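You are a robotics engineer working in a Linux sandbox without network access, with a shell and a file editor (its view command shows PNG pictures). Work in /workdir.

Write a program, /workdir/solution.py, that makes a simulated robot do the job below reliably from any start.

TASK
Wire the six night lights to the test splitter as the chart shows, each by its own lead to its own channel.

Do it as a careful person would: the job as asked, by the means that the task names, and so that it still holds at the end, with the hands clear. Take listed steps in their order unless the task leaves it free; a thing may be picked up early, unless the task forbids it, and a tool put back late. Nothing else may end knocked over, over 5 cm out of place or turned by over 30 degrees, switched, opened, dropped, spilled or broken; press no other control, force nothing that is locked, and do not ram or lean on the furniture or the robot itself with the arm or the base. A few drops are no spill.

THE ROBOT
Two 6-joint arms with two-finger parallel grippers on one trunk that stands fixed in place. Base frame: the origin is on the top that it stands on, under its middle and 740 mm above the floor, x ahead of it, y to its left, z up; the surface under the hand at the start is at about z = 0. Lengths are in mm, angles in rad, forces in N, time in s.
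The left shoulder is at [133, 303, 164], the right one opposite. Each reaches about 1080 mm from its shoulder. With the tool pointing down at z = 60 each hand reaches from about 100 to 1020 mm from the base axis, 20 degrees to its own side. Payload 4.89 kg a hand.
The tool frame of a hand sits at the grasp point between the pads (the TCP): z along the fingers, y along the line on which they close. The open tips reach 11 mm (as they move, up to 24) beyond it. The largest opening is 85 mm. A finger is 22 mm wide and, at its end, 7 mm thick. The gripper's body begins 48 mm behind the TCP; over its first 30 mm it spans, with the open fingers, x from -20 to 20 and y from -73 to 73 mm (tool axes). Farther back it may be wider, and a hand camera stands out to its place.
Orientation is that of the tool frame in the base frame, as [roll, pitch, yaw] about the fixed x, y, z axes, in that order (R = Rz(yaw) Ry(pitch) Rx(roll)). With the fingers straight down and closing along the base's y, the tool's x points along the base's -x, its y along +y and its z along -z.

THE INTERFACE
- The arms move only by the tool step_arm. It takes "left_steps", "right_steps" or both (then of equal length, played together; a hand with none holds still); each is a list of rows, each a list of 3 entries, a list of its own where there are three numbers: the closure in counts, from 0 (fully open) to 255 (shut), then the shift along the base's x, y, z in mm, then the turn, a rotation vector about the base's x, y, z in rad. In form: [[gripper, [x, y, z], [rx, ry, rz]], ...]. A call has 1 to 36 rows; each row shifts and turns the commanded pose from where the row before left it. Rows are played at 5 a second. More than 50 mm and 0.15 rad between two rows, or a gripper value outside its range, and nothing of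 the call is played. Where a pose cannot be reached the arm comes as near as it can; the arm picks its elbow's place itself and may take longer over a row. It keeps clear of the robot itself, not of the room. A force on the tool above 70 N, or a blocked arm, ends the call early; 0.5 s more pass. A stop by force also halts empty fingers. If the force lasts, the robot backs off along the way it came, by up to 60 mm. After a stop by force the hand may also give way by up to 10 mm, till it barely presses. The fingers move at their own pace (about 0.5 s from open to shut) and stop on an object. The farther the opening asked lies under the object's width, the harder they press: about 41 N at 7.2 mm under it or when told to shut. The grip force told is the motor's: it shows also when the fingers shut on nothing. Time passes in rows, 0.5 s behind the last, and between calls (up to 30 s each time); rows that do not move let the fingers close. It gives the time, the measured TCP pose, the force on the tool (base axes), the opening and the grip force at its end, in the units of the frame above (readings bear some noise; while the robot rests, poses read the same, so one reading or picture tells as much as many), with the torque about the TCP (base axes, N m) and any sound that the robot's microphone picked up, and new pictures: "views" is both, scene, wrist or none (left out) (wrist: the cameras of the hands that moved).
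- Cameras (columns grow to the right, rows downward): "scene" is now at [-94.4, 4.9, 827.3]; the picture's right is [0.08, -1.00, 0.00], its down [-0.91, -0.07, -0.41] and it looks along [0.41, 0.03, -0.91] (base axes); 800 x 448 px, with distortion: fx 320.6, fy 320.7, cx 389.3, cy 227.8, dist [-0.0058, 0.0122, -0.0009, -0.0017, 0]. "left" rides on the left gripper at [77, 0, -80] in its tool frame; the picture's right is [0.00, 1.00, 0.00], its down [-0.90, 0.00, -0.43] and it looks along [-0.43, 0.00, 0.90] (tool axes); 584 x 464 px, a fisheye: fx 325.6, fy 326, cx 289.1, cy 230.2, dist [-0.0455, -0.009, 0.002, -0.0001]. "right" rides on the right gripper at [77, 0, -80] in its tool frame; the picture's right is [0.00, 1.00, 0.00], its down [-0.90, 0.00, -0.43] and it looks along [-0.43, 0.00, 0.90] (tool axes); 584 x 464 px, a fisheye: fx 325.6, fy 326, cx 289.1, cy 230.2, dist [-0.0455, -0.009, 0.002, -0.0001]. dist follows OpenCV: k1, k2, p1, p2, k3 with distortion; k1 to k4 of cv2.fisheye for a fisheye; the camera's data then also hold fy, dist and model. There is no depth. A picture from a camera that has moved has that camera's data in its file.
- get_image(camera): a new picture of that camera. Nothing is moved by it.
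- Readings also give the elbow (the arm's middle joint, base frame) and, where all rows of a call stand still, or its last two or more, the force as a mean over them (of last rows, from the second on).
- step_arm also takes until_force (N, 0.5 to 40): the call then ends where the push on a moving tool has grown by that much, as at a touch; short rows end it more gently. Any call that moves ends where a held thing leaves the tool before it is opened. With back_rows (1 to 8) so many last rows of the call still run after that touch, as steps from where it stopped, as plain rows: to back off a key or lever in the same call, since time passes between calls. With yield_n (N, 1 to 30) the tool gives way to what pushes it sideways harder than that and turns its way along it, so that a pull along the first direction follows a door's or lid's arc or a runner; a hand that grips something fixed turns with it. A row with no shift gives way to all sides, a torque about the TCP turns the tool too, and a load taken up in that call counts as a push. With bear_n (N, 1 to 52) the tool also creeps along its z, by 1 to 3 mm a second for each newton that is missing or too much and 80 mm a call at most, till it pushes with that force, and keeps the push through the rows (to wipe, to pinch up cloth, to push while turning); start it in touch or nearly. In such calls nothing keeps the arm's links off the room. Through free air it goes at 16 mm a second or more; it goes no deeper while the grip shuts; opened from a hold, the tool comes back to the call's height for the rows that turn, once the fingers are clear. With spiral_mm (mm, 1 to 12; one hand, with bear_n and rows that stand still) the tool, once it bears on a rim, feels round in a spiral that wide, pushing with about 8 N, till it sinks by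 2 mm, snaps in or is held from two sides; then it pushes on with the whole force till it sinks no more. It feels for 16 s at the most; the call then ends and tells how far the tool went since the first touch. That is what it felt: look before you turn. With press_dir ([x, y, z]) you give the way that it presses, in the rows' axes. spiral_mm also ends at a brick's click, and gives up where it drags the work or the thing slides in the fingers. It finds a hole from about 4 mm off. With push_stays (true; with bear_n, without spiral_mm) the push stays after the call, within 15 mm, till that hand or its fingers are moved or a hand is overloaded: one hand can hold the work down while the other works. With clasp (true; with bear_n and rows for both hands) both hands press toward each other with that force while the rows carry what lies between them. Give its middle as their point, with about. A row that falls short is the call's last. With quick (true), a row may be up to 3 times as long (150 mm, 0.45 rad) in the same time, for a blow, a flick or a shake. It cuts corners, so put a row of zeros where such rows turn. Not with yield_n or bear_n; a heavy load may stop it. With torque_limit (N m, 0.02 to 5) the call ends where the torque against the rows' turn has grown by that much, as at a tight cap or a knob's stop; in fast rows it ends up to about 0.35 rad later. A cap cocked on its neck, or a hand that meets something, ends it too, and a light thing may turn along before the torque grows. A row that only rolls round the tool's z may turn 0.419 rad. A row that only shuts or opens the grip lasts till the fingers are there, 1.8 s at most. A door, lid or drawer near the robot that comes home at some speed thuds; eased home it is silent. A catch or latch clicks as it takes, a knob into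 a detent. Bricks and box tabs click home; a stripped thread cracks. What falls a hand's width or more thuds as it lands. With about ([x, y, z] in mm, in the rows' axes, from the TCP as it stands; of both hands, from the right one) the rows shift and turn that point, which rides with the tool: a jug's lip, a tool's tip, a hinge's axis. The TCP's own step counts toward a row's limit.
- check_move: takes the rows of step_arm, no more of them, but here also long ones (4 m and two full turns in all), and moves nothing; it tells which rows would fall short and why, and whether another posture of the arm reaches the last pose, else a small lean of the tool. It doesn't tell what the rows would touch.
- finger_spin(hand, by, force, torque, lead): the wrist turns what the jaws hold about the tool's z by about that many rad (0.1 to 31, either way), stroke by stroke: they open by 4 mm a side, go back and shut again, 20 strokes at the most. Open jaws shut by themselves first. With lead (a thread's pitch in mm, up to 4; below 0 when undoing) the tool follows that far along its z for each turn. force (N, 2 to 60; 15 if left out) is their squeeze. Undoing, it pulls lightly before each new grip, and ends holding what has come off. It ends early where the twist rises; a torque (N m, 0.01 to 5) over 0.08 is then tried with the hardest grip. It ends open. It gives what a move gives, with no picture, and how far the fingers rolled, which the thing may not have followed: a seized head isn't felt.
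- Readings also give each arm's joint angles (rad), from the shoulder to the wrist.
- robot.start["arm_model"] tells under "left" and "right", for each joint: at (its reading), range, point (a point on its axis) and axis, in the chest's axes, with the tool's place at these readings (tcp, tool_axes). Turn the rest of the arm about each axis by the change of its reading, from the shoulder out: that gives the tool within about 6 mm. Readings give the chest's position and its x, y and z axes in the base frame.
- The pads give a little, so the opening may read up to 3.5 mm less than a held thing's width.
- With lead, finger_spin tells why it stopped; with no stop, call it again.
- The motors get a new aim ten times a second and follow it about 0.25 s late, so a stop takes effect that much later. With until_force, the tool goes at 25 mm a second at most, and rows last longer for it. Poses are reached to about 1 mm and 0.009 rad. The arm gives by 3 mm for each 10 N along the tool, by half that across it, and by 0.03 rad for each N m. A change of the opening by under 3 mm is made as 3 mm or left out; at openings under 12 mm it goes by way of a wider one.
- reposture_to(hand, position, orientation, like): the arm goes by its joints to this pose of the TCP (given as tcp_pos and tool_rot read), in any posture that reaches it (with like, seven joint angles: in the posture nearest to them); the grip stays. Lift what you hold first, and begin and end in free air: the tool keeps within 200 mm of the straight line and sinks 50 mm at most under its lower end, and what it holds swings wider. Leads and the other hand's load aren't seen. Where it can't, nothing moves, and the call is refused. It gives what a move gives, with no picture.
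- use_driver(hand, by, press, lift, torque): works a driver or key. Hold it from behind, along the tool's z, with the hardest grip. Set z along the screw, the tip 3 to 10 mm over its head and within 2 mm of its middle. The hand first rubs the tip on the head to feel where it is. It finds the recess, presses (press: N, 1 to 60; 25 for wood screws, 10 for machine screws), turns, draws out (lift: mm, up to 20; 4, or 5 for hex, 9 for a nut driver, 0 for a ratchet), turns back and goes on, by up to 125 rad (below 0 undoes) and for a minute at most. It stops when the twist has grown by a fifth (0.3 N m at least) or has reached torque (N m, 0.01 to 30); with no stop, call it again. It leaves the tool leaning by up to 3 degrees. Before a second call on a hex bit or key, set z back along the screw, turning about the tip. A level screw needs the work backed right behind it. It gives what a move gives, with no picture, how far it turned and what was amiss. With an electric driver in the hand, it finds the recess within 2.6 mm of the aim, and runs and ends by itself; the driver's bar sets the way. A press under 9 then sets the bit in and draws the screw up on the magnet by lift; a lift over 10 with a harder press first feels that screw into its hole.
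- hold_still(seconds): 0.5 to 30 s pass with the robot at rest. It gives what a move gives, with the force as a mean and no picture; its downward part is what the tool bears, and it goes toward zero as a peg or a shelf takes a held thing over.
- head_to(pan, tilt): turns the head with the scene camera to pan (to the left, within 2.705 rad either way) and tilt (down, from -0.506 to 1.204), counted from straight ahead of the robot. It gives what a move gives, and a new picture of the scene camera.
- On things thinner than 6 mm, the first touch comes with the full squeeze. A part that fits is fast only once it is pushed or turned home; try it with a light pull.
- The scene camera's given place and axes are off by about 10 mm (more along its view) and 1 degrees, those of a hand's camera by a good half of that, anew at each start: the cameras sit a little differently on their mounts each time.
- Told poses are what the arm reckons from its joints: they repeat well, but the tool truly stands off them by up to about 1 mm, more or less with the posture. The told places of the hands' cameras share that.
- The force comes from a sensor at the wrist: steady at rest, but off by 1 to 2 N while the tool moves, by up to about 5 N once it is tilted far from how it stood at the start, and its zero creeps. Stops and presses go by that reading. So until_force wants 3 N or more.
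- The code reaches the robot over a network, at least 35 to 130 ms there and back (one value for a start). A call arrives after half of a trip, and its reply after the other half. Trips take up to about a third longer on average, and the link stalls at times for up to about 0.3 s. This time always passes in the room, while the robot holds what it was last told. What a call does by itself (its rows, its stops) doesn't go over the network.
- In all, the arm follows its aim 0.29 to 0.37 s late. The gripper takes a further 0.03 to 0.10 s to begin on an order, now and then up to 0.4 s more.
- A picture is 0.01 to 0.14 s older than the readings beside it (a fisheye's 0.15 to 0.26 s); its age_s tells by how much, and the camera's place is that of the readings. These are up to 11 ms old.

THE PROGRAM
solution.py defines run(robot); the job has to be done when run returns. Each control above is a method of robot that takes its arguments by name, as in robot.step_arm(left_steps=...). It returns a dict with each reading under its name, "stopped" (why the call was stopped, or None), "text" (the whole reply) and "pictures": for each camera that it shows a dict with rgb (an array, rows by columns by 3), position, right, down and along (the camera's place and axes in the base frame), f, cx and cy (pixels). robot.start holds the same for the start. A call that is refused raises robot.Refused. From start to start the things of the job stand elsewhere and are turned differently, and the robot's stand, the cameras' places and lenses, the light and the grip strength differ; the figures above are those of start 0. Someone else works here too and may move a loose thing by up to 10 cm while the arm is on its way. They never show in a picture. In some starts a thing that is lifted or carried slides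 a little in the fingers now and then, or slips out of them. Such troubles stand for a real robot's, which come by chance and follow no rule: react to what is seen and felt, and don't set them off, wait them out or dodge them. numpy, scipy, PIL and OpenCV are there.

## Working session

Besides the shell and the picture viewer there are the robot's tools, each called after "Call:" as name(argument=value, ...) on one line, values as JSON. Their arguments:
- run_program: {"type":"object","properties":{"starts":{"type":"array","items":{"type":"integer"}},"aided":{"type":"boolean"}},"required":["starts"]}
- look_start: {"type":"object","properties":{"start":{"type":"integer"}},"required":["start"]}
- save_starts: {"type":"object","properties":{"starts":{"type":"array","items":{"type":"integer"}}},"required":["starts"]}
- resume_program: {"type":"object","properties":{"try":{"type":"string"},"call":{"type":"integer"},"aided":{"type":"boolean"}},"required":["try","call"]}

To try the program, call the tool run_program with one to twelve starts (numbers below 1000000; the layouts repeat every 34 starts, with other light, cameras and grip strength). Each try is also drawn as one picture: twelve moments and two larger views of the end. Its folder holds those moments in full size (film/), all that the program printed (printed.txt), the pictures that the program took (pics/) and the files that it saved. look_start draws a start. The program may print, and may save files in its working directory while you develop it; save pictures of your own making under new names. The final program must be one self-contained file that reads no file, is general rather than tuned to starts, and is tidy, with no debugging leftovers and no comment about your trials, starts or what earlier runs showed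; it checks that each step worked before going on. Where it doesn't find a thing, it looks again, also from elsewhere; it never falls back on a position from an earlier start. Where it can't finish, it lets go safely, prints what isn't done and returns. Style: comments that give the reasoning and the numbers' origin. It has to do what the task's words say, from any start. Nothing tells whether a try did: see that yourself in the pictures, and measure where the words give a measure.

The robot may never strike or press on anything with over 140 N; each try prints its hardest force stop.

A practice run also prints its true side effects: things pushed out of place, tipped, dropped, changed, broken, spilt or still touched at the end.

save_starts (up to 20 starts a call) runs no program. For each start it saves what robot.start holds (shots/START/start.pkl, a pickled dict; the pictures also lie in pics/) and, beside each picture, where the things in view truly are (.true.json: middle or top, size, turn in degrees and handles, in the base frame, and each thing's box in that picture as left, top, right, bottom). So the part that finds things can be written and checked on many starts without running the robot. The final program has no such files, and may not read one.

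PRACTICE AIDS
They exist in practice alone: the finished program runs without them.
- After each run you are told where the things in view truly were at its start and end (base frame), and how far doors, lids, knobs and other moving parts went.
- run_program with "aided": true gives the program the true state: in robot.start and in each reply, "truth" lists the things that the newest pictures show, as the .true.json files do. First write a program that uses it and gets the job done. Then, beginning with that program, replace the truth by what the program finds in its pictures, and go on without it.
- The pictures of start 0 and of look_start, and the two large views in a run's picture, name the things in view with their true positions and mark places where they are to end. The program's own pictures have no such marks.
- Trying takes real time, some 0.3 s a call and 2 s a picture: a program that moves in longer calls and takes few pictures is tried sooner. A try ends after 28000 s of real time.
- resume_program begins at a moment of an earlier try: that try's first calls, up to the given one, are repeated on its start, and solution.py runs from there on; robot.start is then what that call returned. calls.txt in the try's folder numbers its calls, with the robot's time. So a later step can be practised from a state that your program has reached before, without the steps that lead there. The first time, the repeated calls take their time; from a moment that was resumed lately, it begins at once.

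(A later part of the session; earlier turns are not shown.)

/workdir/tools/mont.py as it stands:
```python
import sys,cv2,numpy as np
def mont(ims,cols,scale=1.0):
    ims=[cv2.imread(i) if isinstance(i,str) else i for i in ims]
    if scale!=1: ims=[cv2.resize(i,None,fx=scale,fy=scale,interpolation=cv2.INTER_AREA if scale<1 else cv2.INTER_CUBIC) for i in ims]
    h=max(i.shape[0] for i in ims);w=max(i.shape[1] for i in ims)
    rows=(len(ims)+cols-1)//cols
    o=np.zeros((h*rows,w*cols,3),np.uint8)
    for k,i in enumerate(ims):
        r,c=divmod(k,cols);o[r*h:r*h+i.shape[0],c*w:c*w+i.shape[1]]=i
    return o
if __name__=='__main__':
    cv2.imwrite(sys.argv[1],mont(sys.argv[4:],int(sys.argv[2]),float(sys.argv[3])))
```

```bash
cd /workdir; cp old/final_037.py solution.py; mkdir -p old/v22; cp src/* old/v22/; ls runs | tail -12; ls runs/040*/ runs/040*/pics | head -60; cat tools/exp_base.py; cut -c1-230 runs/040*/log.txt | head -120
```

```text
037_start356
037_start357
037_start358
037_start359
037_start363
037_start365
037_start370
037_start373
038_start353
039_start353
040_start352
041_start370
runs/040_start352/:
calls.txt
film
film.png
log.txt
pics
printed.txt
solution.py

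runs/040_start352/pics:
412_left.json
412_left.png
414_left.json
414_left.png
418_left.json
418_left.png
423_left.json
423_left.png
429_left.json
429_left.png
434_left.json
434_left.png
439_left.json
439_left.png
448_left.json
448_left.png
450_left.json
450_left.png
454_left.json
454_left.png
462_left.json
462_left.png
465_left.json
465_left.png
471_left.json
471_left.png
478_left.json
478_left.png
482_left.json
482_left.png
484_left.json
484_left.png
488_left.json
488_left.png
492_left.json
492_left.png
496_left.json
496_left.png
499_left.json
499_left.png
505_left.json
505_left.png
512_left.json
512_left.png
519_right.json
519_right.png
521_right.json
521_right.png
525_right.json
525_right.png
CHART = {'blue':(0,8),'black':(1,6),'red':(2,7),'green':(3,11),'yellow':(4,9),'white':(5,10)}
def resume(robot, layout, rail, hand, seated=(), mount_run=None):
    import pickle
    st = pickle.load(open(f'/workdir/shots/{layout}/start.pkl', 'rb'))
    robot.start['arm_model'] = st['arm_model']
    robot.start['pictures'] = {**st['pictures'], **robot.start.get('pictures', {})}
    for t in robot.start.get('truth') or []: _T[t['name']] = t
    job = Job(_Spy(robot)); job.rail = rail; job.bench = Bench(job.arms, rail, CHART)
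    for s in seated: job.bench.note_plug(s, True)
    for a in job.arms:
        a.parked = a.hand != hand
        if a.hand == hand: a.finger_pictures = []; arm = a
    return job, arm
#2 970.8s move<look_from<scan<survey l [344.4 260.1 280. ] F[ 0.5 -0.3 -0.6] w85.0 PIC
   = find_mount  -> [[-2.72 -7.07 -9.11  0.    0.    0.01] 0.76]
   = find_plugs  -> [<blue flat [239. 264.] 153 s0.80 err[-0.7,6.1,71] z14>]
   = next_lead  -> blue
   = plan  -> <left blue flat ->0 at [245.1 261.1  26.9] yaw 153 tilt 12 open 25.0 shift -2.5 cost 1.0>
#6 979.6s move<look_from<scan<close_in l [260.7 253.3 109.9] F[-0.1 -0.2  0.2] w85.0 PIC
   = find_mount  -> [[-3.46 -7.81 -8.57 -0.    0.    0.01] 1.00]
   = find_plugs  -> [<blue flat [239. 266.] 153 s0.79 err[1.4,5.8,71] z14>]
   = plan  -> <left blue flat ->0 at [245.6 263.   26.9] yaw 153 tilt 12 open 25.0 shift -2.5 cost 1.0>
#9 984.2s move<take l [245.8 263.4  53. ] F[ 0.1  0.  -1.5] w25.7
#10 986.0s feel<take l [245.9 262.8  26.9] F[ 0.9 -0.6 -0.2] w25.7 uf6
#11 987.5s work_fingers<take l [245.8 262.6  26.2] F[ 0.1  0.  -0.3] w11.3 PIC inhand[ 1.2 -0.9 12.2] tilt68
#12 988.7s work_fingers<topple l [245.8 262.6  26.2] F[ 0.2 -0.1 -0.2] w19.9
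#13 989.6s move<topple l [245.6 262.6  38.8] F[ 0.2 -0.2 -0.4] w19.9
#14 991.5s feel<topple l [236.7 244.5  38.2] F[ 0.6 -0.6 -0.7] w19.9 uf5
PRINT the blue plug in the fingers is on edge
#15 992.7s move<rise<let_go<free_hands l [236.3 244.6 110.1] F[ 0.7  0.3 -1.8] w19.9
#17 997.9s move<look_from<scan<survey l [344.4 260.7 279.7] F[ 0.8 -0.2 -1.2] w84.6 PIC
   = find_plugs  -> [<blue flat [238. 262.] 148 s0.77 err[-1.9,4.7,66] z14>]
   = next_lead  -> blue
   = plan  -> <left blue flat ->0 at [243.9 258.1  26.9] yaw 148 tilt 12 open 25.0 shift -2.5 cost 3.5>
#21 1004.7s move<look_from<scan<close_in l [259.1 248.8 110.8] F[ 0.3  0.2 -0.5] w84.6 PIC
   = find_plugs  -> [<blue flat [237. 266.] 148 s0.80 err[1.8,5.9,66] z14>]
   = plan  -> <left blue flat ->0 at [243.3 261.9  26.9] yaw 148 tilt 12 open 25.0 shift -2.5 cost 3.5>
#24 1007.9s move<take l [243.4 261.5  53.4] F[ 0.3 -0.4 -0.5] w24.6
#25 1009.7s feel<take l [243.5 262.3  26.5] F[ 0.5 -0.4 -1.2] w24.6 uf6
#26 1011.0s work_fingers<take l [243.5 262.3  26.6] F[ 0.4 -0.1 -0.9] w11.3 PIC inhand[ 1.8 -0.3 12.5] tilt67
#28 1012.1s move<bend_flat l [242.8 262.4  90.3] F[ 0.4  0.2 -0.7] w11.3
#29 1027.7s feel<bend_flat l [368.9 466.4 370.1] F[-0.5 -0.5 -1. ] w10.9 uf6
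#30 1032.3s feel<bend_flat l [367.1 463.1 404.8] F[-0.4 -0.3 -3.6] w10.9 uf4 STOP
#31 1036.2s move<bend_flat l [243.5 261.2  47.5] F[-0.3  0.4 -0.4] w10.9
#32 1037.5s work_fingers<bend_flat l [243.  262.1  47.5] F[-0.4  0.5 -0.4] w26.9
PRINT the blue plug in the fingers is on edge
#33 1038.7s move<rise<let_go<free_hands l [243.4 261.7 109.7] F[ 0.1 -0.1 -1.1] w26.9
#35 1043.7s move<look_from<scan<survey l [344.5 259.8 280.1] F[ 0.5 -0.2 -1.1] w85.0 PIC
   = find_plugs  -> []
#37 1047.0s move<look_from<scan<survey l [344.2 130.5 280.5] F[ 0.3  0.5 -1. ] w85.0 PIC
   = find_plugs  -> [<blue flat [236. 279.] 134 s0.55 err[2.1,3.0,101] z23>]
   = next_lead  -> blue
   = plan  -> <left blue flat ->0 at [241.  273.7  26.9] yaw 134 tilt 12 open 25.0 shift -2.5 cost 11.0>
#41 1053.5s move<look_from<scan<close_in l [252.  260.  109.2] F[ 0.8  0.  -0.1] w85.0 PIC
   = find_plugs  -> [<blue flat [226. 284.] -51 s0.67 err[-3.4,13.2,-84] z23>]
#42 1063.1s move<park<give_way_to<find_way<plan l [179.3 844.5 380.4] F[-0.2 -0.5 -0.7] w85.0
#43 1066.8s move<park<give_way_to<find_way<plan l [-283.6  710.   379.9] F[-0.5 -0.3 -1. ] w85.0
#44 check can_reach<find_way<plan<close_in (row 26: the arm would meet the other arm;
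   = plan  -> <left blue round ->8 at [428.3 482.2  52.5] yaw 0 tilt 0 open 17.0 shift -2.5 cost 14.0 land [236. 144.] tc3.5>
#48 1073.3s move<look_from<close_in l [426.4 482.5 109.9] F[-0.3 -0.3  0.3] w85.0 PIC
#49 1075.2s move<take l [427.9 481.9  78.5] F[-0.7 -0.1 -0.3] w16.8
#50 1077.1s feel<take l [428.8 481.4  53.4] F[-0.1 -0.8  0.3] w16.8 uf6
#51 1078.3s work_fingers<take l [428.8 481.4  53.4] F[-0.6 -1.3  0.2] w11.7 PIC inhand[-2.3  0.5 19.4] tilt88
#52 1080.0s move<pull_out l [409.5 482.2  53.4] F[ 0.3 -0.3  0.2] w11.7 HEARD pop
#53 1112.5s move<carry l [276.6 144.5 479.5] F[0.  0.4 0. ] w11.7 uf12
#54 1117.2s move<_devstep l [402.1 465.4  80.5] F[-1.2 -0.4  0.2] w11.7
#55 1118.5s move<carry<sight_socket<plug_in l [408.2 482.3  79.6] F[-1.1 -0.3 -0.7] w11.7 uf12 tip[-11.4    0.11  26.44] rot[-0.1 -0.3  0.1]
#56 1120.8s feel<sight_socket<plug_in l [408.  482.1  54. ] F[-0.8  0.1 -0.1] w11.7 uf8 tip[-11.86   0.01   0.52] rot[0.2 0.4 0.1] PIC inhand[-2.1  0.8 20. ] tilt88
   = find_socket 8 [-2.58 -1.81] 0.72 Rail(444.30,330.20,0.00000)
#57 1122.0s feel<plug_in l [411.5 480.2  52.7] F[-0.6  0.5  0.3] w11.7 uf6 tip[-5.72 -0.05 -0.7 ] rot[-0.3  0.2  0.6]
#58 1125.5s feel<press<push<push<plug_in l [429.2 480.7  53.1] F[-1.2  0.5 -0.2] w11.7 uf12 STOP HEARD snap tip[11.87  1.04 -0.42] rot[1.1 0.5 0.8]
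#59 1128.3s feel<press<push<push<plug_in l [433.8 481.4  51.8] F[-2.4 -0.6 -0.8] w11.7 uf32 STOP tip[15.83  1.29 -2.47] rot[0.1 2.3 0.6]
#60 1129.5s work_fingers<let_go<plug_in l [433.8 481.3  51.8] F[-1.3 -0.7 -0.6] w17.6 tip[15.83  1.19 -2.47] rot[0.1 2.3 0.6]
#61 1130.6s move<rise<let_go<plug_in l [433.5 480.9 109.9] F[-1.  -0.4 -0.4] w17.6 tip[15.57  0.79 55.68] rot[0.1 2.2 0.6]
#63 1133.5s move<look_from<scan<survey l [347.8 126.5 279.5] F[ 0.9  0.  -1.1] w85.0 PIC
   = find_plugs  -> [<blue flat [217. 228.] 109 s0.66 err[-0.1,3.7,25] z17>]
   = next_lead  -> blue
   = plan  -> <left blue flat ->0 at [219.5 221.7  26.9] yaw 109 tilt 12 open 25.0 shift -2.5 cost 1.3>
#67 1139.8s move<look_from<scan<close_in l [224.8 205.3 110.7] F[0.1 0.5 0.5] w85.0 PIC
   = find_plugs  -> []
#69 1145.7s move<look_from<scan<survey<close_in l [345.9 256.7 280. ] F[-0.6  0.4 -1. ] w85.0 PIC
   = find_plugs  -> [<blue flat [218. 225.] 99 s0.81 err[-2.8,2.7,15] z17>]
   = plan  -> <left blue flat ->0 at [219.1 218.6  26.9] yaw 99 tilt 12 open 25.0 shift -2.5 cost 1.0>
#73 1151.7s move<look_from<scan<close_in l [221.5 201.  110. ] F[-0.3  0.1  0. ] w85.0 PIC
   = find_plugs  -> [<blue flat [222. 233.] 140 s0.58 err[4.6,-0.8,56] z17>]
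   = plan  -> <left blue flat ->0 at [227.6 228.1  26.9] yaw 140 tilt 12 open 25.0 shift -2.5 cost 3.2>
#77 1156.3s move<look_from<scan<close_in l [241.6 216.7 109.6] F[-0.4 -0.5 -0.9] w85.0 PIC
   = find_plugs  -> [<blue flat [215. 231.] 85 s0.57 err[2.8,6.3,1] z17>]
   = plan  -> <left blue round ->8 at [425.7 480.1  52.5] yaw 1 tilt 0 open 17.0 shift -2.5 cost 16.5 land [295. 206.] tc5.1>
#81 1163.2s move<look_from<close_in l [425.6 479.7 109.7] F[-0.9 -0.3  0. ] w85.0 PIC
#82 1164.2s move<take l [425.3 480.1  79. ] F[-0.4 -1.1  0.4] w17.6
#83 1166.1s feel<take l [426.2 480.2  51.9] F[-0.4 -0.5  0. ] w17.6 uf6
#84 1167.3s work_fingers<take l [425.9 480.9  52.3] F[-2.   2.3  0.2] w12.1 PIC inhand[-5.1 -0.  19.3] tilt90
#85 1169.0s move<pull_out l [406.  479.6  52. ] F[-0.8 -0.2 -0.3] w12.1 HEARD pop
#86 1198.3s move<carry l [336.6 206.9 480.1] F[-0.8 -0.2 -0.5] w11.7 uf15
#87 1203.0s move<_devstep l [396.7 474.6  80.1] F[-1.1 -0.6 -0.2] w11.7
#88 1204.0s move<carry<sight_socket<plug_in l [405.6 479.7  80.3] F[-0.8 -0.6  0.2] w11.7 uf15 tip[-11.41  -0.29  27.88] rot[-0.1  0.2  1. ]
#89 1206.3s feel<sight_socket<plug_in l [405.1 479.6  52.1] F[-0.5 -0.1  0.2] w11.7 uf8 tip[-11.76  -0.35  -0.12] rot[ 0.1 -0.3  1. ] PIC inhand[-4.8  0.3 19.1] tilt90
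   = find_socket 8 [0.84 0.04] 0.83 Rail(444.33,328.41,0.01716)
#90 1207.6s feel<plug_in l [412.4 480.2  52.3] F[-0.7 -0.7 -0.1] w11.7 uf6 tip[-5.45 -0.1  -0.12] rot[-0.1  0.2  0.4]
#91 1210.7s feel<press<push<push<plug_in l [426.4 481.3  52.4] F[-1.7 -0.2  0.2] w11.7 uf12 STOP HEARD snap tip[ 8.47  1.2  -0.12] rot[0.2 0.4 0.6]
#92 1214.1s feel<press<push<push<plug_in l [433.7 481.   50.9] F[-2.   0.3  0.6] w11.7 uf32 STOP tip[15.13  0.86 -2.4 ] rot[0.3 2.2 0.4]
#93 1215.3s work_fingers<let_go<plug_in l [433.7 481.   50.9] F[-1.2  0.   0.4] w17.6 tip[15.13  0.86 -2.4 ] rot[0.3 2.2 0.4]
#94 1216.4s move<rise<let_go<plug_in l [433.5 481.5 110. ] F[-0.3 -0.2 -0.9] w17.6 tip[14.99  1.19 56.77] rot[-0.2  2.1  0.4]
#96 1218.9s move<look_from<scan<survey l [345.4 257.6 279.8] F[ 0.3  0.6 -0.4] w85.0 PIC
   = find_plugs  -> [<blue flat [230. 276.] 54 s0.82 err[-3.4,0.5,5] z14>]
   = next_lead  -> blue
#98 check can_reach<find_way<plan<close_in (row 23: the arm would meet the robot's body;
#99 1228.7s move<park<give_way_to<find_way<plan l [-285.3  709.2  379.9] F[-0.2  0.   0.2] w85.0
   = plan  -> <right blue flat ->0 at [226.4 270.2  26.9] yaw 54 tilt 12 open 25.0 shift -2.5 cost 13.0>
#103 1235.2s move<look_from<scan<close_in r [216.  256.4 110.1] F[ 0.5 -0.8  0.1] w85.0 PIC
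   = find_mount  -> [[-0.79 -1.52  5.43 -0.   -0.    0.01] 0.86]
   = find_plugs  -> []
#105 1240.7s move<look_from<scan<survey<close_in r [344.7 257.2 279.1] F[ 1.  -1.1  0.2] w85.0 PIC
   = find_plugs  -> [<blue flat [233. 277.] 53 s0.81 err[-0.9,-0.7,4] z14>]
   = plan  -> <right blue flat ->0 at [228.8 271.4  26.9] yaw 53 tilt 12 open 25.0 shift -2.5 cost 11.0>
#109 1245.6s move<look_from<scan<close_in r [218.5 256.7 110.5] F[ 1.2 -0.6 -0.1] w85.0 PIC
   = find_plugs  -> []
#111 1250.4s move<look_from<scan<survey<close_in r [345.1 257.2 280. ] F[ 0.8 -1.   0.1] w85.0 PIC
   = find_plugs  -> [<blue flat [233. 277.] 53 s0.82 err[-0.8,-0.4,4] z14>]
   = plan  -> <right blue flat ->0 at [228.6 271.6  26.9] yaw 53 tilt 12 open 25.0 shift -2.5 cost 11.0>
#115 1255.5s move<look_from<scan<close_in r [217.8 257.6 110.4] F[ 1.5 -0.7  0.4] w85.0 PIC
   = find_plugs  -> []
#117 1259.8s move<look_from<scan<survey<close_in r [344.8 257.1 279.4] F[ 1.2 -0.7  0.2] w85.0 PIC
   = find_plugs  -> [<blue flat [233. 277.] 53 s0.82 err[-0.8,-0.6,4] z14>]
   = plan  -> <right blue flat ->0 at [228.8 271.4  26.9] yaw 53 tilt 12 open 25.0 shift -2.5 cost 11.0>
#121 1264.2s move<look_from<scan<close_in r [218.5 257.  110. ] F[ 1.3 -0.5  0.6] w85.0 PIC
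   = find_plugs  -> []
#123 1269.0s move<look_from<scan<survey<close_in r [345.4 257.4 280.3] F[ 0.8 -0.8 -0.1] w85.0 PIC
   = find_plugs  -> [<blue flat [233. 277.] 53 s0.82 err[-0.5,-0.6,4] z14>]
   = plan  -> <right blue flat ->0 at [229.  271.7  26.9] yaw 53 tilt 12 open 25.0 shift -2.5 cost 11.0>
#127 1274.1s move<look_from<scan<close_in r [218.  257.9 109.7] F[ 1.  -1.   0.7] w85.0 PIC
   = find_plugs  -> []
```

```bash
cd /workdir; cat tools/show.py tools/pp.py tools/sum.py tools/ends.py
```

```text
"""show.py run cols scale call[@x,y,w,h]... ; run:call also allowed; -1 = last"""
import sys,glob,re
sys.path.insert(0,'/workdir/tools')
from mont import mont
import cv2
def picmap(run):
    fs=[f for f in sorted(glob.glob(f'/workdir/runs/{run}/pics/*.png'),key=lambda f:int(f.split('/')[-1].split('_')[0])) if not f.split('/')[-1].startswith('000')]
    calls=[int(l.split()[0][1:]) for l in open(f'/workdir/runs/{run}/log.txt') if l.startswith('#') and ' PIC' in l]
    return dict(zip(calls,[f[:-4] for f in fs]))
if __name__=='__main__':
    ims=[]
    for n in sys.argv[4:]:
        r=sys.argv[1];crop=None
        if '@' in n: n,crop=n.split('@');crop=list(map(int,crop.split(',')))
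        if ':' in n: r,n=n.split(':')
        m=picmap(r);n=max(m) if n=='-1' else int(n)
        i=cv2.imread(m[n]+'.png')
        if crop: i=i[crop[1]:crop[1]+crop[3],crop[0]:crop[0]+crop[2]].copy()
        cv2.putText(i,f'{r[4:]} {n}',(5,14),0,0.45,(255,0,255),1);ims.append(i)
    cv2.imwrite('/workdir/v/m.png',mont(ims,int(sys.argv[2]),float(sys.argv[3])))
"""pp.py run cols scale picnumbers..."""
import glob,sys,cv2,json
sys.path.insert(0,'tools')
from mont import mont
r=sys.argv[1];ims=[]
for n in sys.argv[4:]:
    f=[f for f in glob.glob(f'runs/{r}/pics/{int(n):03d}_*.png') if 'scene' not in f][0]
    i=cv2.imread(f)[0:400,40:544].copy(); cv2.putText(i,f.split('/')[-1][:-4],(5,22),0,0.8,(0,255,255),2); ims.append(i)
cv2.imwrite('v/m.png',mont(ims,int(sys.argv[2]),float(sys.argv[3])))
"""sum.py run [from_s to_s]: one line per take"""
import sys,re
run=sys.argv[1];lo=float(sys.argv[2]) if len(sys.argv)>2 else 0;hi=float(sys.argv[3]) if len(sys.argv)>3 else 1e9
t=0;plan='';looks=0;cur=None;out=[]
for l in open(f'/workdir/runs/{run}/log.txt'):
    l=l.rstrip()
    m=re.match(r'#(\d+) ([\d.]+)s',l)
    if m: t=float(m.group(2));n=int(m.group(1))
    if not lo<=t<=hi: continue
    if '= plan' in l: plan=l.split('-> ',1)[1]
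    if ' PIC' in l and 'look_from' in l: looks+=1
    if l.startswith('#') and 'work_fingers<take' in l:
        ih=re.search(r'w[\d.]+ PIC.*',l).group(0).replace(' PIC','')
        out.append(f"#{n} {t:.0f}s L{looks} {re.sub(r' open .* cost',' c',plan)} {ih}");looks=0
    elif l.startswith('#') and 'push<plug_in' in l and ' uf' in l and out:
        d=re.search(r'tip\[ *(\S+)',l);out[-1]+=f" |{re.search(r'uf(\d+)',l).group(1)}:{float(d.group(1)) if d else 0:.1f}"+('*' if 'snap' in l else '')+('POP' if 'pop' in l else '')
    elif l.startswith('#') and 'press_flat' in l and out and ('feel<' in l or 'work_f' in l):
        m=re.search(r' [lr] \[.* (\S+) *\] F.* w([\d.]+)',l);out[-1]+=f" ~{'P' if 'press<' in l else 'f' if 'feel<' in l else 'w'}z{m.group(1)}/{m.group(2)}"+('S' if 'STOP' in l else '')+('!!' if '!!' in l else '')
    elif l.startswith('PRINT') or '!!' in l or ('HEARD' in l) or 'Error' in l: out.append(f'    {t:.0f}s '+l[:230])
print('\n'.join(out))
import sys,glob,cv2,numpy as np
sys.path.insert(0,'tools')
from mont import mont
ims=[]
for r in sys.argv[2:]:
    fs=sorted([f for f in glob.glob(f'runs/{r}/pics/*.png') if 'scene' not in f],key=lambda f:int(f.split('/')[-1].split('_')[0]))[-3:]
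    for f in fs:
        i=cv2.imread(f)[40:330,40:544].copy()
        cv2.putText(i,r[-8:]+' '+f.split('/')[-1],(5,15),0,0.5,(0,255,255),1)
        ims.append(i)
cv2.imwrite(sys.argv[1],mont(ims,3,1.0))
```

```bash
cd /workdir; python tools/show.py 040_start352 3 0.8 6 11 26 41 67 73 103 105 109
```

```text
(no output)
```

View /workdir/v/m.png

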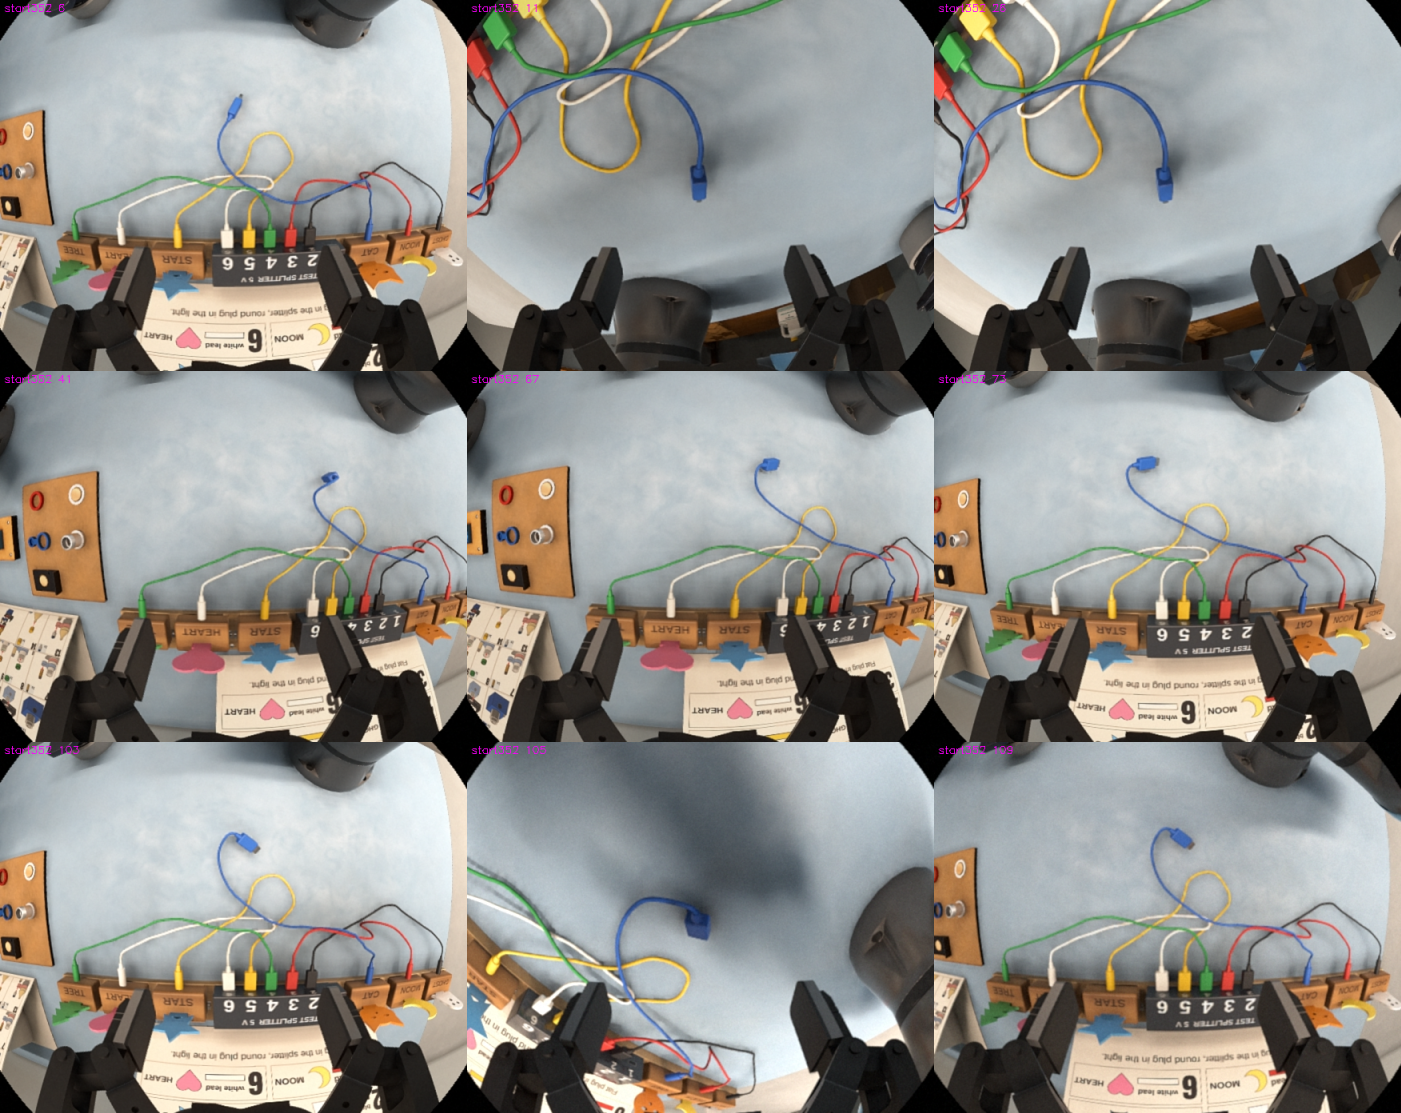

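```bash
cd /workdir; python tools/sum.py 041_start370 | cut -c1-260 | head -60; grep -n "filled\|find_mount" runs/041_start370/log.txt | head -40; cat tools/exp_bend.py
```

```text
#11 973s L2 <right red flat ->2 at [216.8 252.2  25.5] yaw -63 tilt 0 c 0.0> w10.8 inhand[ 1.8 -0.6 17.4] tilt89
    977s PRINT the red plug in the fingers is on edge
#26 993s L2 <right red flat ->2 at [227.1 258.4  25.5] yaw -61 tilt 0 c 2.5> w11.2 inhand[ 1.2  0.2 16.5] tilt88
    1018s PRINT the red plug in the fingers is on edge
#44 1033s L2 <right red flat ->2 at [214.4 248.8  25.5] yaw 14 tilt 0 c 10.0> w17.2 inhand[-2.8 -0.7 19.3] tilt90 ~wz25.2/24.8 ~wz31.2/17.2 ~Pz24.7/16.8 ~wz25.4/16.8 |12:3.7 |19:7.1 |27:9.0* |32:9.1
#72 1105s L4 <right red flat ->2 at [214.4 248.8  25.5] yaw 14 tilt 0 c 10.0> w7.6
#80 1118s L1 <right red flat ->2 at [214.4 248.8  25.5] yaw 14 tilt 0 c 10.0> w11.6
#89 1135s L1 <right red flat ->2 at [214.4 248.8  25.5] yaw 14 tilt 0 c 10.0> w2.4
#96 1147s L1 <right red flat ->2 at [214.4 248.8  25.5] yaw 14 tilt 0 c 10.0> w11.6
#104 1163s L1 <right red flat ->2 at [214.4 248.8  25.5] yaw 14 tilt 0 c 10.0> w11.6
#129 1216s L8 <left yellow flat ->4 at [426.6  84.4  52.5] yaw -2 tilt 0 c 14.0 land [ 227. -110.] tc2.6> w17.2 inhand[-4.8 -0.3 23.1] tilt90
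    1218s #130 1218.0s move<pull_out l [406.2  85.   55.9] F[0.5 0.9 0.7] w17.2 HEARD pop
    1255s PRINT the left arm was stopped: stopped in row 12 (left hand): the force on the tool changed by as much as was asked; the commanded pose now lies on the row's line, as far along as the tool got
#147 1268s L2 <left yellow flat ->4 at [324.4  92.   25.5] yaw -10 tilt 0 c 0.0 land [ 227. -110.] tc2.6> w20.0 inhand[-0.5  0.  16. ] tilt90 ~wz26./25.2 ~wz31./13.2S!! ~Pz24.4/15.6 ~wz24.5/10.8
    1288s PRINT the fingers are 10.8 mm apart, not square on the yellow lead
#169 1304s L2 <left yellow flat ->4 at [324.7 133.4  25.5] yaw -5 tilt 0 c 0.0 land [ 227. -110.] tc2.6> w19.2 inhand[-1.2 -0.1 15.5] tilt90 ~wz25.5/25.6 ~wz31.8/16.0 ~Pz24.5/13.2 ~wz24.6/10.8
    1325s PRINT the fingers are 10.8 mm apart, not square on the yellow lead
#191 1340s L2 <left yellow flat ->4 at [321.7  83.7  25.5] yaw -9 tilt 0 c 2.5 land [ 227. -110.] tc2.6> w19.2 inhand[-1.  -0.4 15.7] tilt90 ~wz25.6/24.4 ~wz31.3/15.6 ~Pz24.6/13.2
    1349s #196 1348.7s press<press_flat l [321.7  84.   24.7] F[-0.2  1.4  0.7] w12.0 STOP !!stopped in row 1 (left hand): the held thing left the tool; the commanded pose is now the measured one ~wz24.7/10.8
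    1359s PRINT the fingers are 10.8 mm apart, not square on the yellow lead
#213 1372s L2 <left yellow flat ->4 at [320.7  83.8  25.5] yaw -10 tilt 0 c 10.0 land [ 227. -110.] tc2.6> w19.2 inhand[-0.8 -0.5 16.1] tilt90 ~wz26.1/24.4 ~wz31.1/14.8 ~Pz24.6/15.2 ~wz24.5/10.8
    1390s PRINT the fingers are 10.8 mm apart, not square on the yellow lead
#235 1406s L2 <left yellow flat ->4 at [321.9  84.   25.5] yaw -9 tilt 0 c 22.5 land [ 227. -110.] tc2.6> w19.6 inhand[-0.6  0.1 14.9] tilt90 ~wz24.9/24.8 ~wz31.2/14.8 ~Pz24.4/15.2 ~wz24.6/10.8
    1424s PRINT the fingers are 10.8 mm apart, not square on the yellow lead
#257 1439s L2 <left yellow flat ->4 at [321.9  83.7  25.5] yaw -9 tilt 0 c 40.0 land [ 227. -110.] tc2.6> w19.2 inhand[-1.1 -0.2 16. ] tilt90 ~wz25.9/24.8 ~wz30.7/14.8 ~Pz24.6/14.8 ~wz25.2/10.8
    1457s PRINT the fingers are 10.8 mm apart, not square on the yellow lead
#279 1474s L2 <left yellow cord-round ->None at [273.1  67.8  22.7] yaw 47 tilt 0 c 43.5 land [208. 284.] tc4.8> w2.0
    1507s PRINT the left arm was stopped: stopped in row 11 (left hand): the force on the tool changed by as much as was asked; the commanded pose now lies on the row's line, as far along as the tool got
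#296 1522s L2 <left yellow flat ->4 at [316.1  56.4  25.5] yaw 57 tilt 0 c 0.4 land [ 227. -110.] tc2.6> w20.0 inhand[-4.1  0.4 15.8] tilt90 ~wz24.8/25.2 ~wz35.3/15.2S!! ~Pz24.6/15.2 ~wz24.5/10.8
    1542s PRINT the fingers are 10.8 mm apart, not square on the yellow lead
#318 1558s L2 <left yellow cord-flat ->None at [302.2   6.   22.7] yaw 344 tilt 0 c 50.6 land [219. -82.] tc2.7> w1.6
    1558s PRINT CAP
    1558s PRINT Not done: the yellow lead's flat plug, the yellow lead's round plug.
2:   = find_mount  -> [[ 1.93 -0.49 -4.89 -0.    0.01  0.01] 0.66]
7:   = find_mount  -> [[ 1.95 -0.34 -4.59 -0.    0.01  0.01] 0.99]
64:   = find_mount  -> [[ -6.79  -6.48 -10.74   0.    -0.01  -0.01] 0.51]
65:   = filled  blue 8 -> False
66:   = filled  black 6 -> False
67:   = filled  red 7 -> False
69:   = find_mount  -> [[ 3.87  5.17 11.44 -0.   -0.    0.  ] 0.51]
70:   = filled  blue 0 -> False
71:   = filled  black 1 -> True
72:   = filled  red 2 -> True
73:   = filled  green 3 -> True
74:   = filled  yellow 4 -> True
75:   = filled  white 5 -> True
77:   = find_mount  -> [[ 3.33  4.53  8.98 -0.   -0.    0.  ] 0.49]
78:   = filled  yellow 9 -> False
79:   = filled  white 10 -> True
80:   = filled  green 11 -> True
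82:   = find_mount  -> [[ 3.33  4.99  8.81 -0.   -0.    0.  ] 0.49]
91:   = find_mount  -> [[ 3.36  4.92  9.02 -0.   -0.    0.  ] 0.49]
101:   = find_mount  -> [[ 2.78  5.2   8.62 -0.   -0.   -0.  ] 0.49]
109:   = find_mount  -> [[ 2.9   5.35  9.08 -0.   -0.    0.  ] 0.49]
118:   = find_mount  -> [[ 3.09  5.28  9.06 -0.   -0.   -0.  ] 0.49]
128:   = find_mount  -> [[ 2.89  4.93  8.6  -0.   -0.   -0.  ] 0.50]
131:   = find_mount  -> [[ 2.98  4.74  8.89 -0.   -0.    0.  ] 0.49]
134:   = find_mount  -> [[ 2.91  4.89  8.55 -0.   -0.    0.  ] 0.49]
138:   = find_mount  -> [[ 2.92  4.95  9.   -0.   -0.    0.  ] 0.49]
141:   = find_mount  -> [[ 3.23  4.85  8.58 -0.   -0.    0.  ] 0.49]
144:   = find_mount  -> [[ 3.22  4.42  9.18 -0.   -0.    0.  ] 0.49]
147:   = find_mount  -> [[ 5.91  3.57 -7.58 -0.01  0.   -0.01] 0.88]
def state(colour, tag):
    t = _T.get(f'{colour} flat plug'); print(tag, t and (t['centre'], t['yaw'], t.get('tilt')))
def run(robot):
    global _CAP
    _CAP = 1e9
    job, arm = resume(robot, LAYOUT, RAIL, HAND, [s for s in range(12) if s != CHART[COLOUR][0]])
    bench, rail = job.bench, job.rail
    job.survey([COLOUR], 3); state(COLOUR, 'before')
    for rep in range(REPS):
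        hold = job.close_in(COLOUR); arm = hold.arm
        job.take(hold); print('width', arm.width, hold.spot.plug is not None, hold.socket)
        if arm.width > 14: print('flat now'); break
        anchor = rail.point(SOCKET_U[CHART[COLOUR][1]], SEATED_LENGTH, SOCKET_Z)
        offset = 21 * heading(hold.spot.yaw) + 17 * UP
        top = arm.within_reach(pose(anchor + offset - 40 * heading(rail.yaw) + (CORD_LENGTH + 30) * UP, hold.spot.yaw))
        way = top[:3] - offset - anchor; way /= norm(way); print('way', way)
        def at(r): return pose(anchor + offset + r * way, hold.spot.yaw)
        try: arm.move(at_height(arm.pose(), CARRY_Z), at(CORD_LENGTH - 70), step=35, until_force=4)
        except Setback as s: print(s)
        f0 = arm.force.copy(); r = (arm.point - offset - anchor) @ way
        for i in range(40):
            pull = -(arm.force - f0) @ way
            r += 6 if pull < 0.8 else 2 if pull < 2 else 1
            arm.play(arm.rows(arm.path([at(r)], 6)) + [[arm.grip, [0, 0, 0], [0, 0, 0]]] * 3, look=i % 4 == 0)
            _L('   pull', round(r), (arm.force - f0).round(1))
            if -(arm.force - f0) @ way > PULL: break
        print('taut at', round(r), (arm.force - f0).round(1))
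        arm.move(at(r - 60), look=True)
        arm.move(at_height(hold.origin, 120), at_height(hold.origin, hold.origin[2] + DROP), step=30, look=True)
        arm.work_fingers(arm.width + 16); job.let_go(arm)
        bench.forget(COLOUR); job.scan(arm, hold.hover); state(COLOUR, 'after'); bench.plugs[COLOUR] = bench.find_plugs(COLOUR)
```

Call:
save_starts(starts=[352,353,370])

```text
shots/352: start.pkl, pics/000_scene.true.json, pics/000_right.true.json, pics/000_left.true.json
shots/353: start.pkl, pics/000_scene.true.json, pics/000_right.true.json, pics/000_left.true.json
shots/370: start.pkl, pics/000_scene.true.json, pics/000_right.true.json, pics/000_left.true.json
```

```bash
cd /workdir; cat src/c_mount.py; python tools/sum.py 037_start352 | cut -c1-220 | sed -n 1,40p
```

```text
# The four edges of an open finger's pad that the hand camera sees against the room (tool frame).
PAD_EDGES = np.array([[[11.0, 48.95, 2.0], [11.0, 48.95, 7.0]], [[9.5, 48.2, 10.2], [9.5, 44.0, 10.15]],
                      [[6.5, 42.65, 11.85], [-6.5, 42.65, 11.85]], [[-10.7, 42.45, 6.0], [-10.7, 42.4, -23.0]]])
PAD_MIDDLE = np.array([0.0, 46.0, -5.0])
MOUNT_SPREAD = np.array([3.3, 3.3, 6.6, 0.007, 0.007, 0.007])   # of a hand camera about its told place


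def outline_steps(grey, pixels, normals, reach):
    """How far along each normal the picture brightens fastest, and how fast."""
    steps = np.arange(-reach, reach + 0.01, 0.25)
    profile = sample(grey, pixels[:, None] + steps[:, None] * normals[:, None])
    slope = ndimage.gaussian_filter1d(profile, 3.0, axis=1, order=1, mode="nearest")
    peak = np.maximum(slope - 0.6 * slope.max(1, keepdims=True), 0) + 1e-9
    return peak @ steps / peak.sum(1), slope.max(1)


def find_mount(pictures, point, axes):
    """The hand camera's true seat, from where it sees its own open fingers.

    The fingers stay put in all of an arm's pictures, so each pixel's brightest value gives
    them a light ground.  point and axes are the tool's pose in the last picture.
    """
    grey = np.max([np.asarray(picture["rgb"], np.float32).mean(-1) for picture in pictures], axis=0)
    edges = [np.linspace(*edge, int(norm(edge[1] - edge[0])) + 4) for edge in PAD_EDGES]
    local = np.concatenate([np.stack([line, line + (line[1] - line[0]) / 10, 0 * line + PAD_MIDDLE], 1)
                            for line in edges])
    outline = point + axes.apply(np.concatenate([local, local * [1, -1, 1]]).reshape(-1, 3)).reshape(-1, 3, 3)

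    def seen(mount):
        pixels, ahead, middle = np.moveaxis(View(pictures[-1], mount).project(outline), 1, 0)
        normals = (ahead - pixels)[:, ::-1] * [1, -1] / norm(ahead - pixels)[:, None]
        return pixels, normals * np.sign(np.sum(normals * (pixels - middle), 1))[:, None]

    soft = np.sqrt(cv2.GaussianBlur(grey, (0, 0), 1.2))
    shifts = np.mgrid[-50:51:1.5, -50:51:1.5].reshape(2, -1).T
    guesses = []
    for along in np.arange(-21.0, 21.1, 1.5):
        pixels, normals = seen(np.array([0, 0, along, 0, 0, 0]))
        moved = pixels + shifts[:, None]
        contrast = np.minimum(sample(soft, moved + 2 * normals) - sample(soft, moved - 2 * normals), 3).mean(1)
        guesses.append((contrast.max(), along, pixels + shifts[contrast.argmax()], normals))
    _, along, pixels, normals = max(guesses, key=lambda guess: guess[0])
    mount = np.array([0, 0, along, 0, 0, 0])
    for reach in (5.0, 3.0, 2.5):
        steps, strength = outline_steps(grey, pixels, normals, reach)
        found, weights = pixels + steps[:, None] * normals, np.clip(strength / 2, 0, 1)

        def misses(trial):
            return weights * np.sum((seen(trial)[0] - found) * normals, 1)

        # Neighbouring edge points err together, so each counts as good to only half a pixel.
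        mount = least_squares(lambda trial: np.concatenate([np.arctan(2 * misses(trial)), trial / MOUNT_SPREAD]),
                              mount, x_scale=MOUNT_SPREAD).x
        pixels, normals = seen(mount)
    return mount, np.mean((weights > 0.5) & (np.abs(misses(mount)) < 0.7))

Traceback (most recent call last):
  File "/workdir/tools/sum.py", line 5, in <module>
    for l in open(f'/workdir/runs/{run}/log.txt'):
             ~~~~^^^^^^^^^^^^^^^^^^^^^^^^^^^^^^^^
FileNotFoundError: [Errno 2] No such file or directory: '/workdir/runs/037_start352/log.txt'
```

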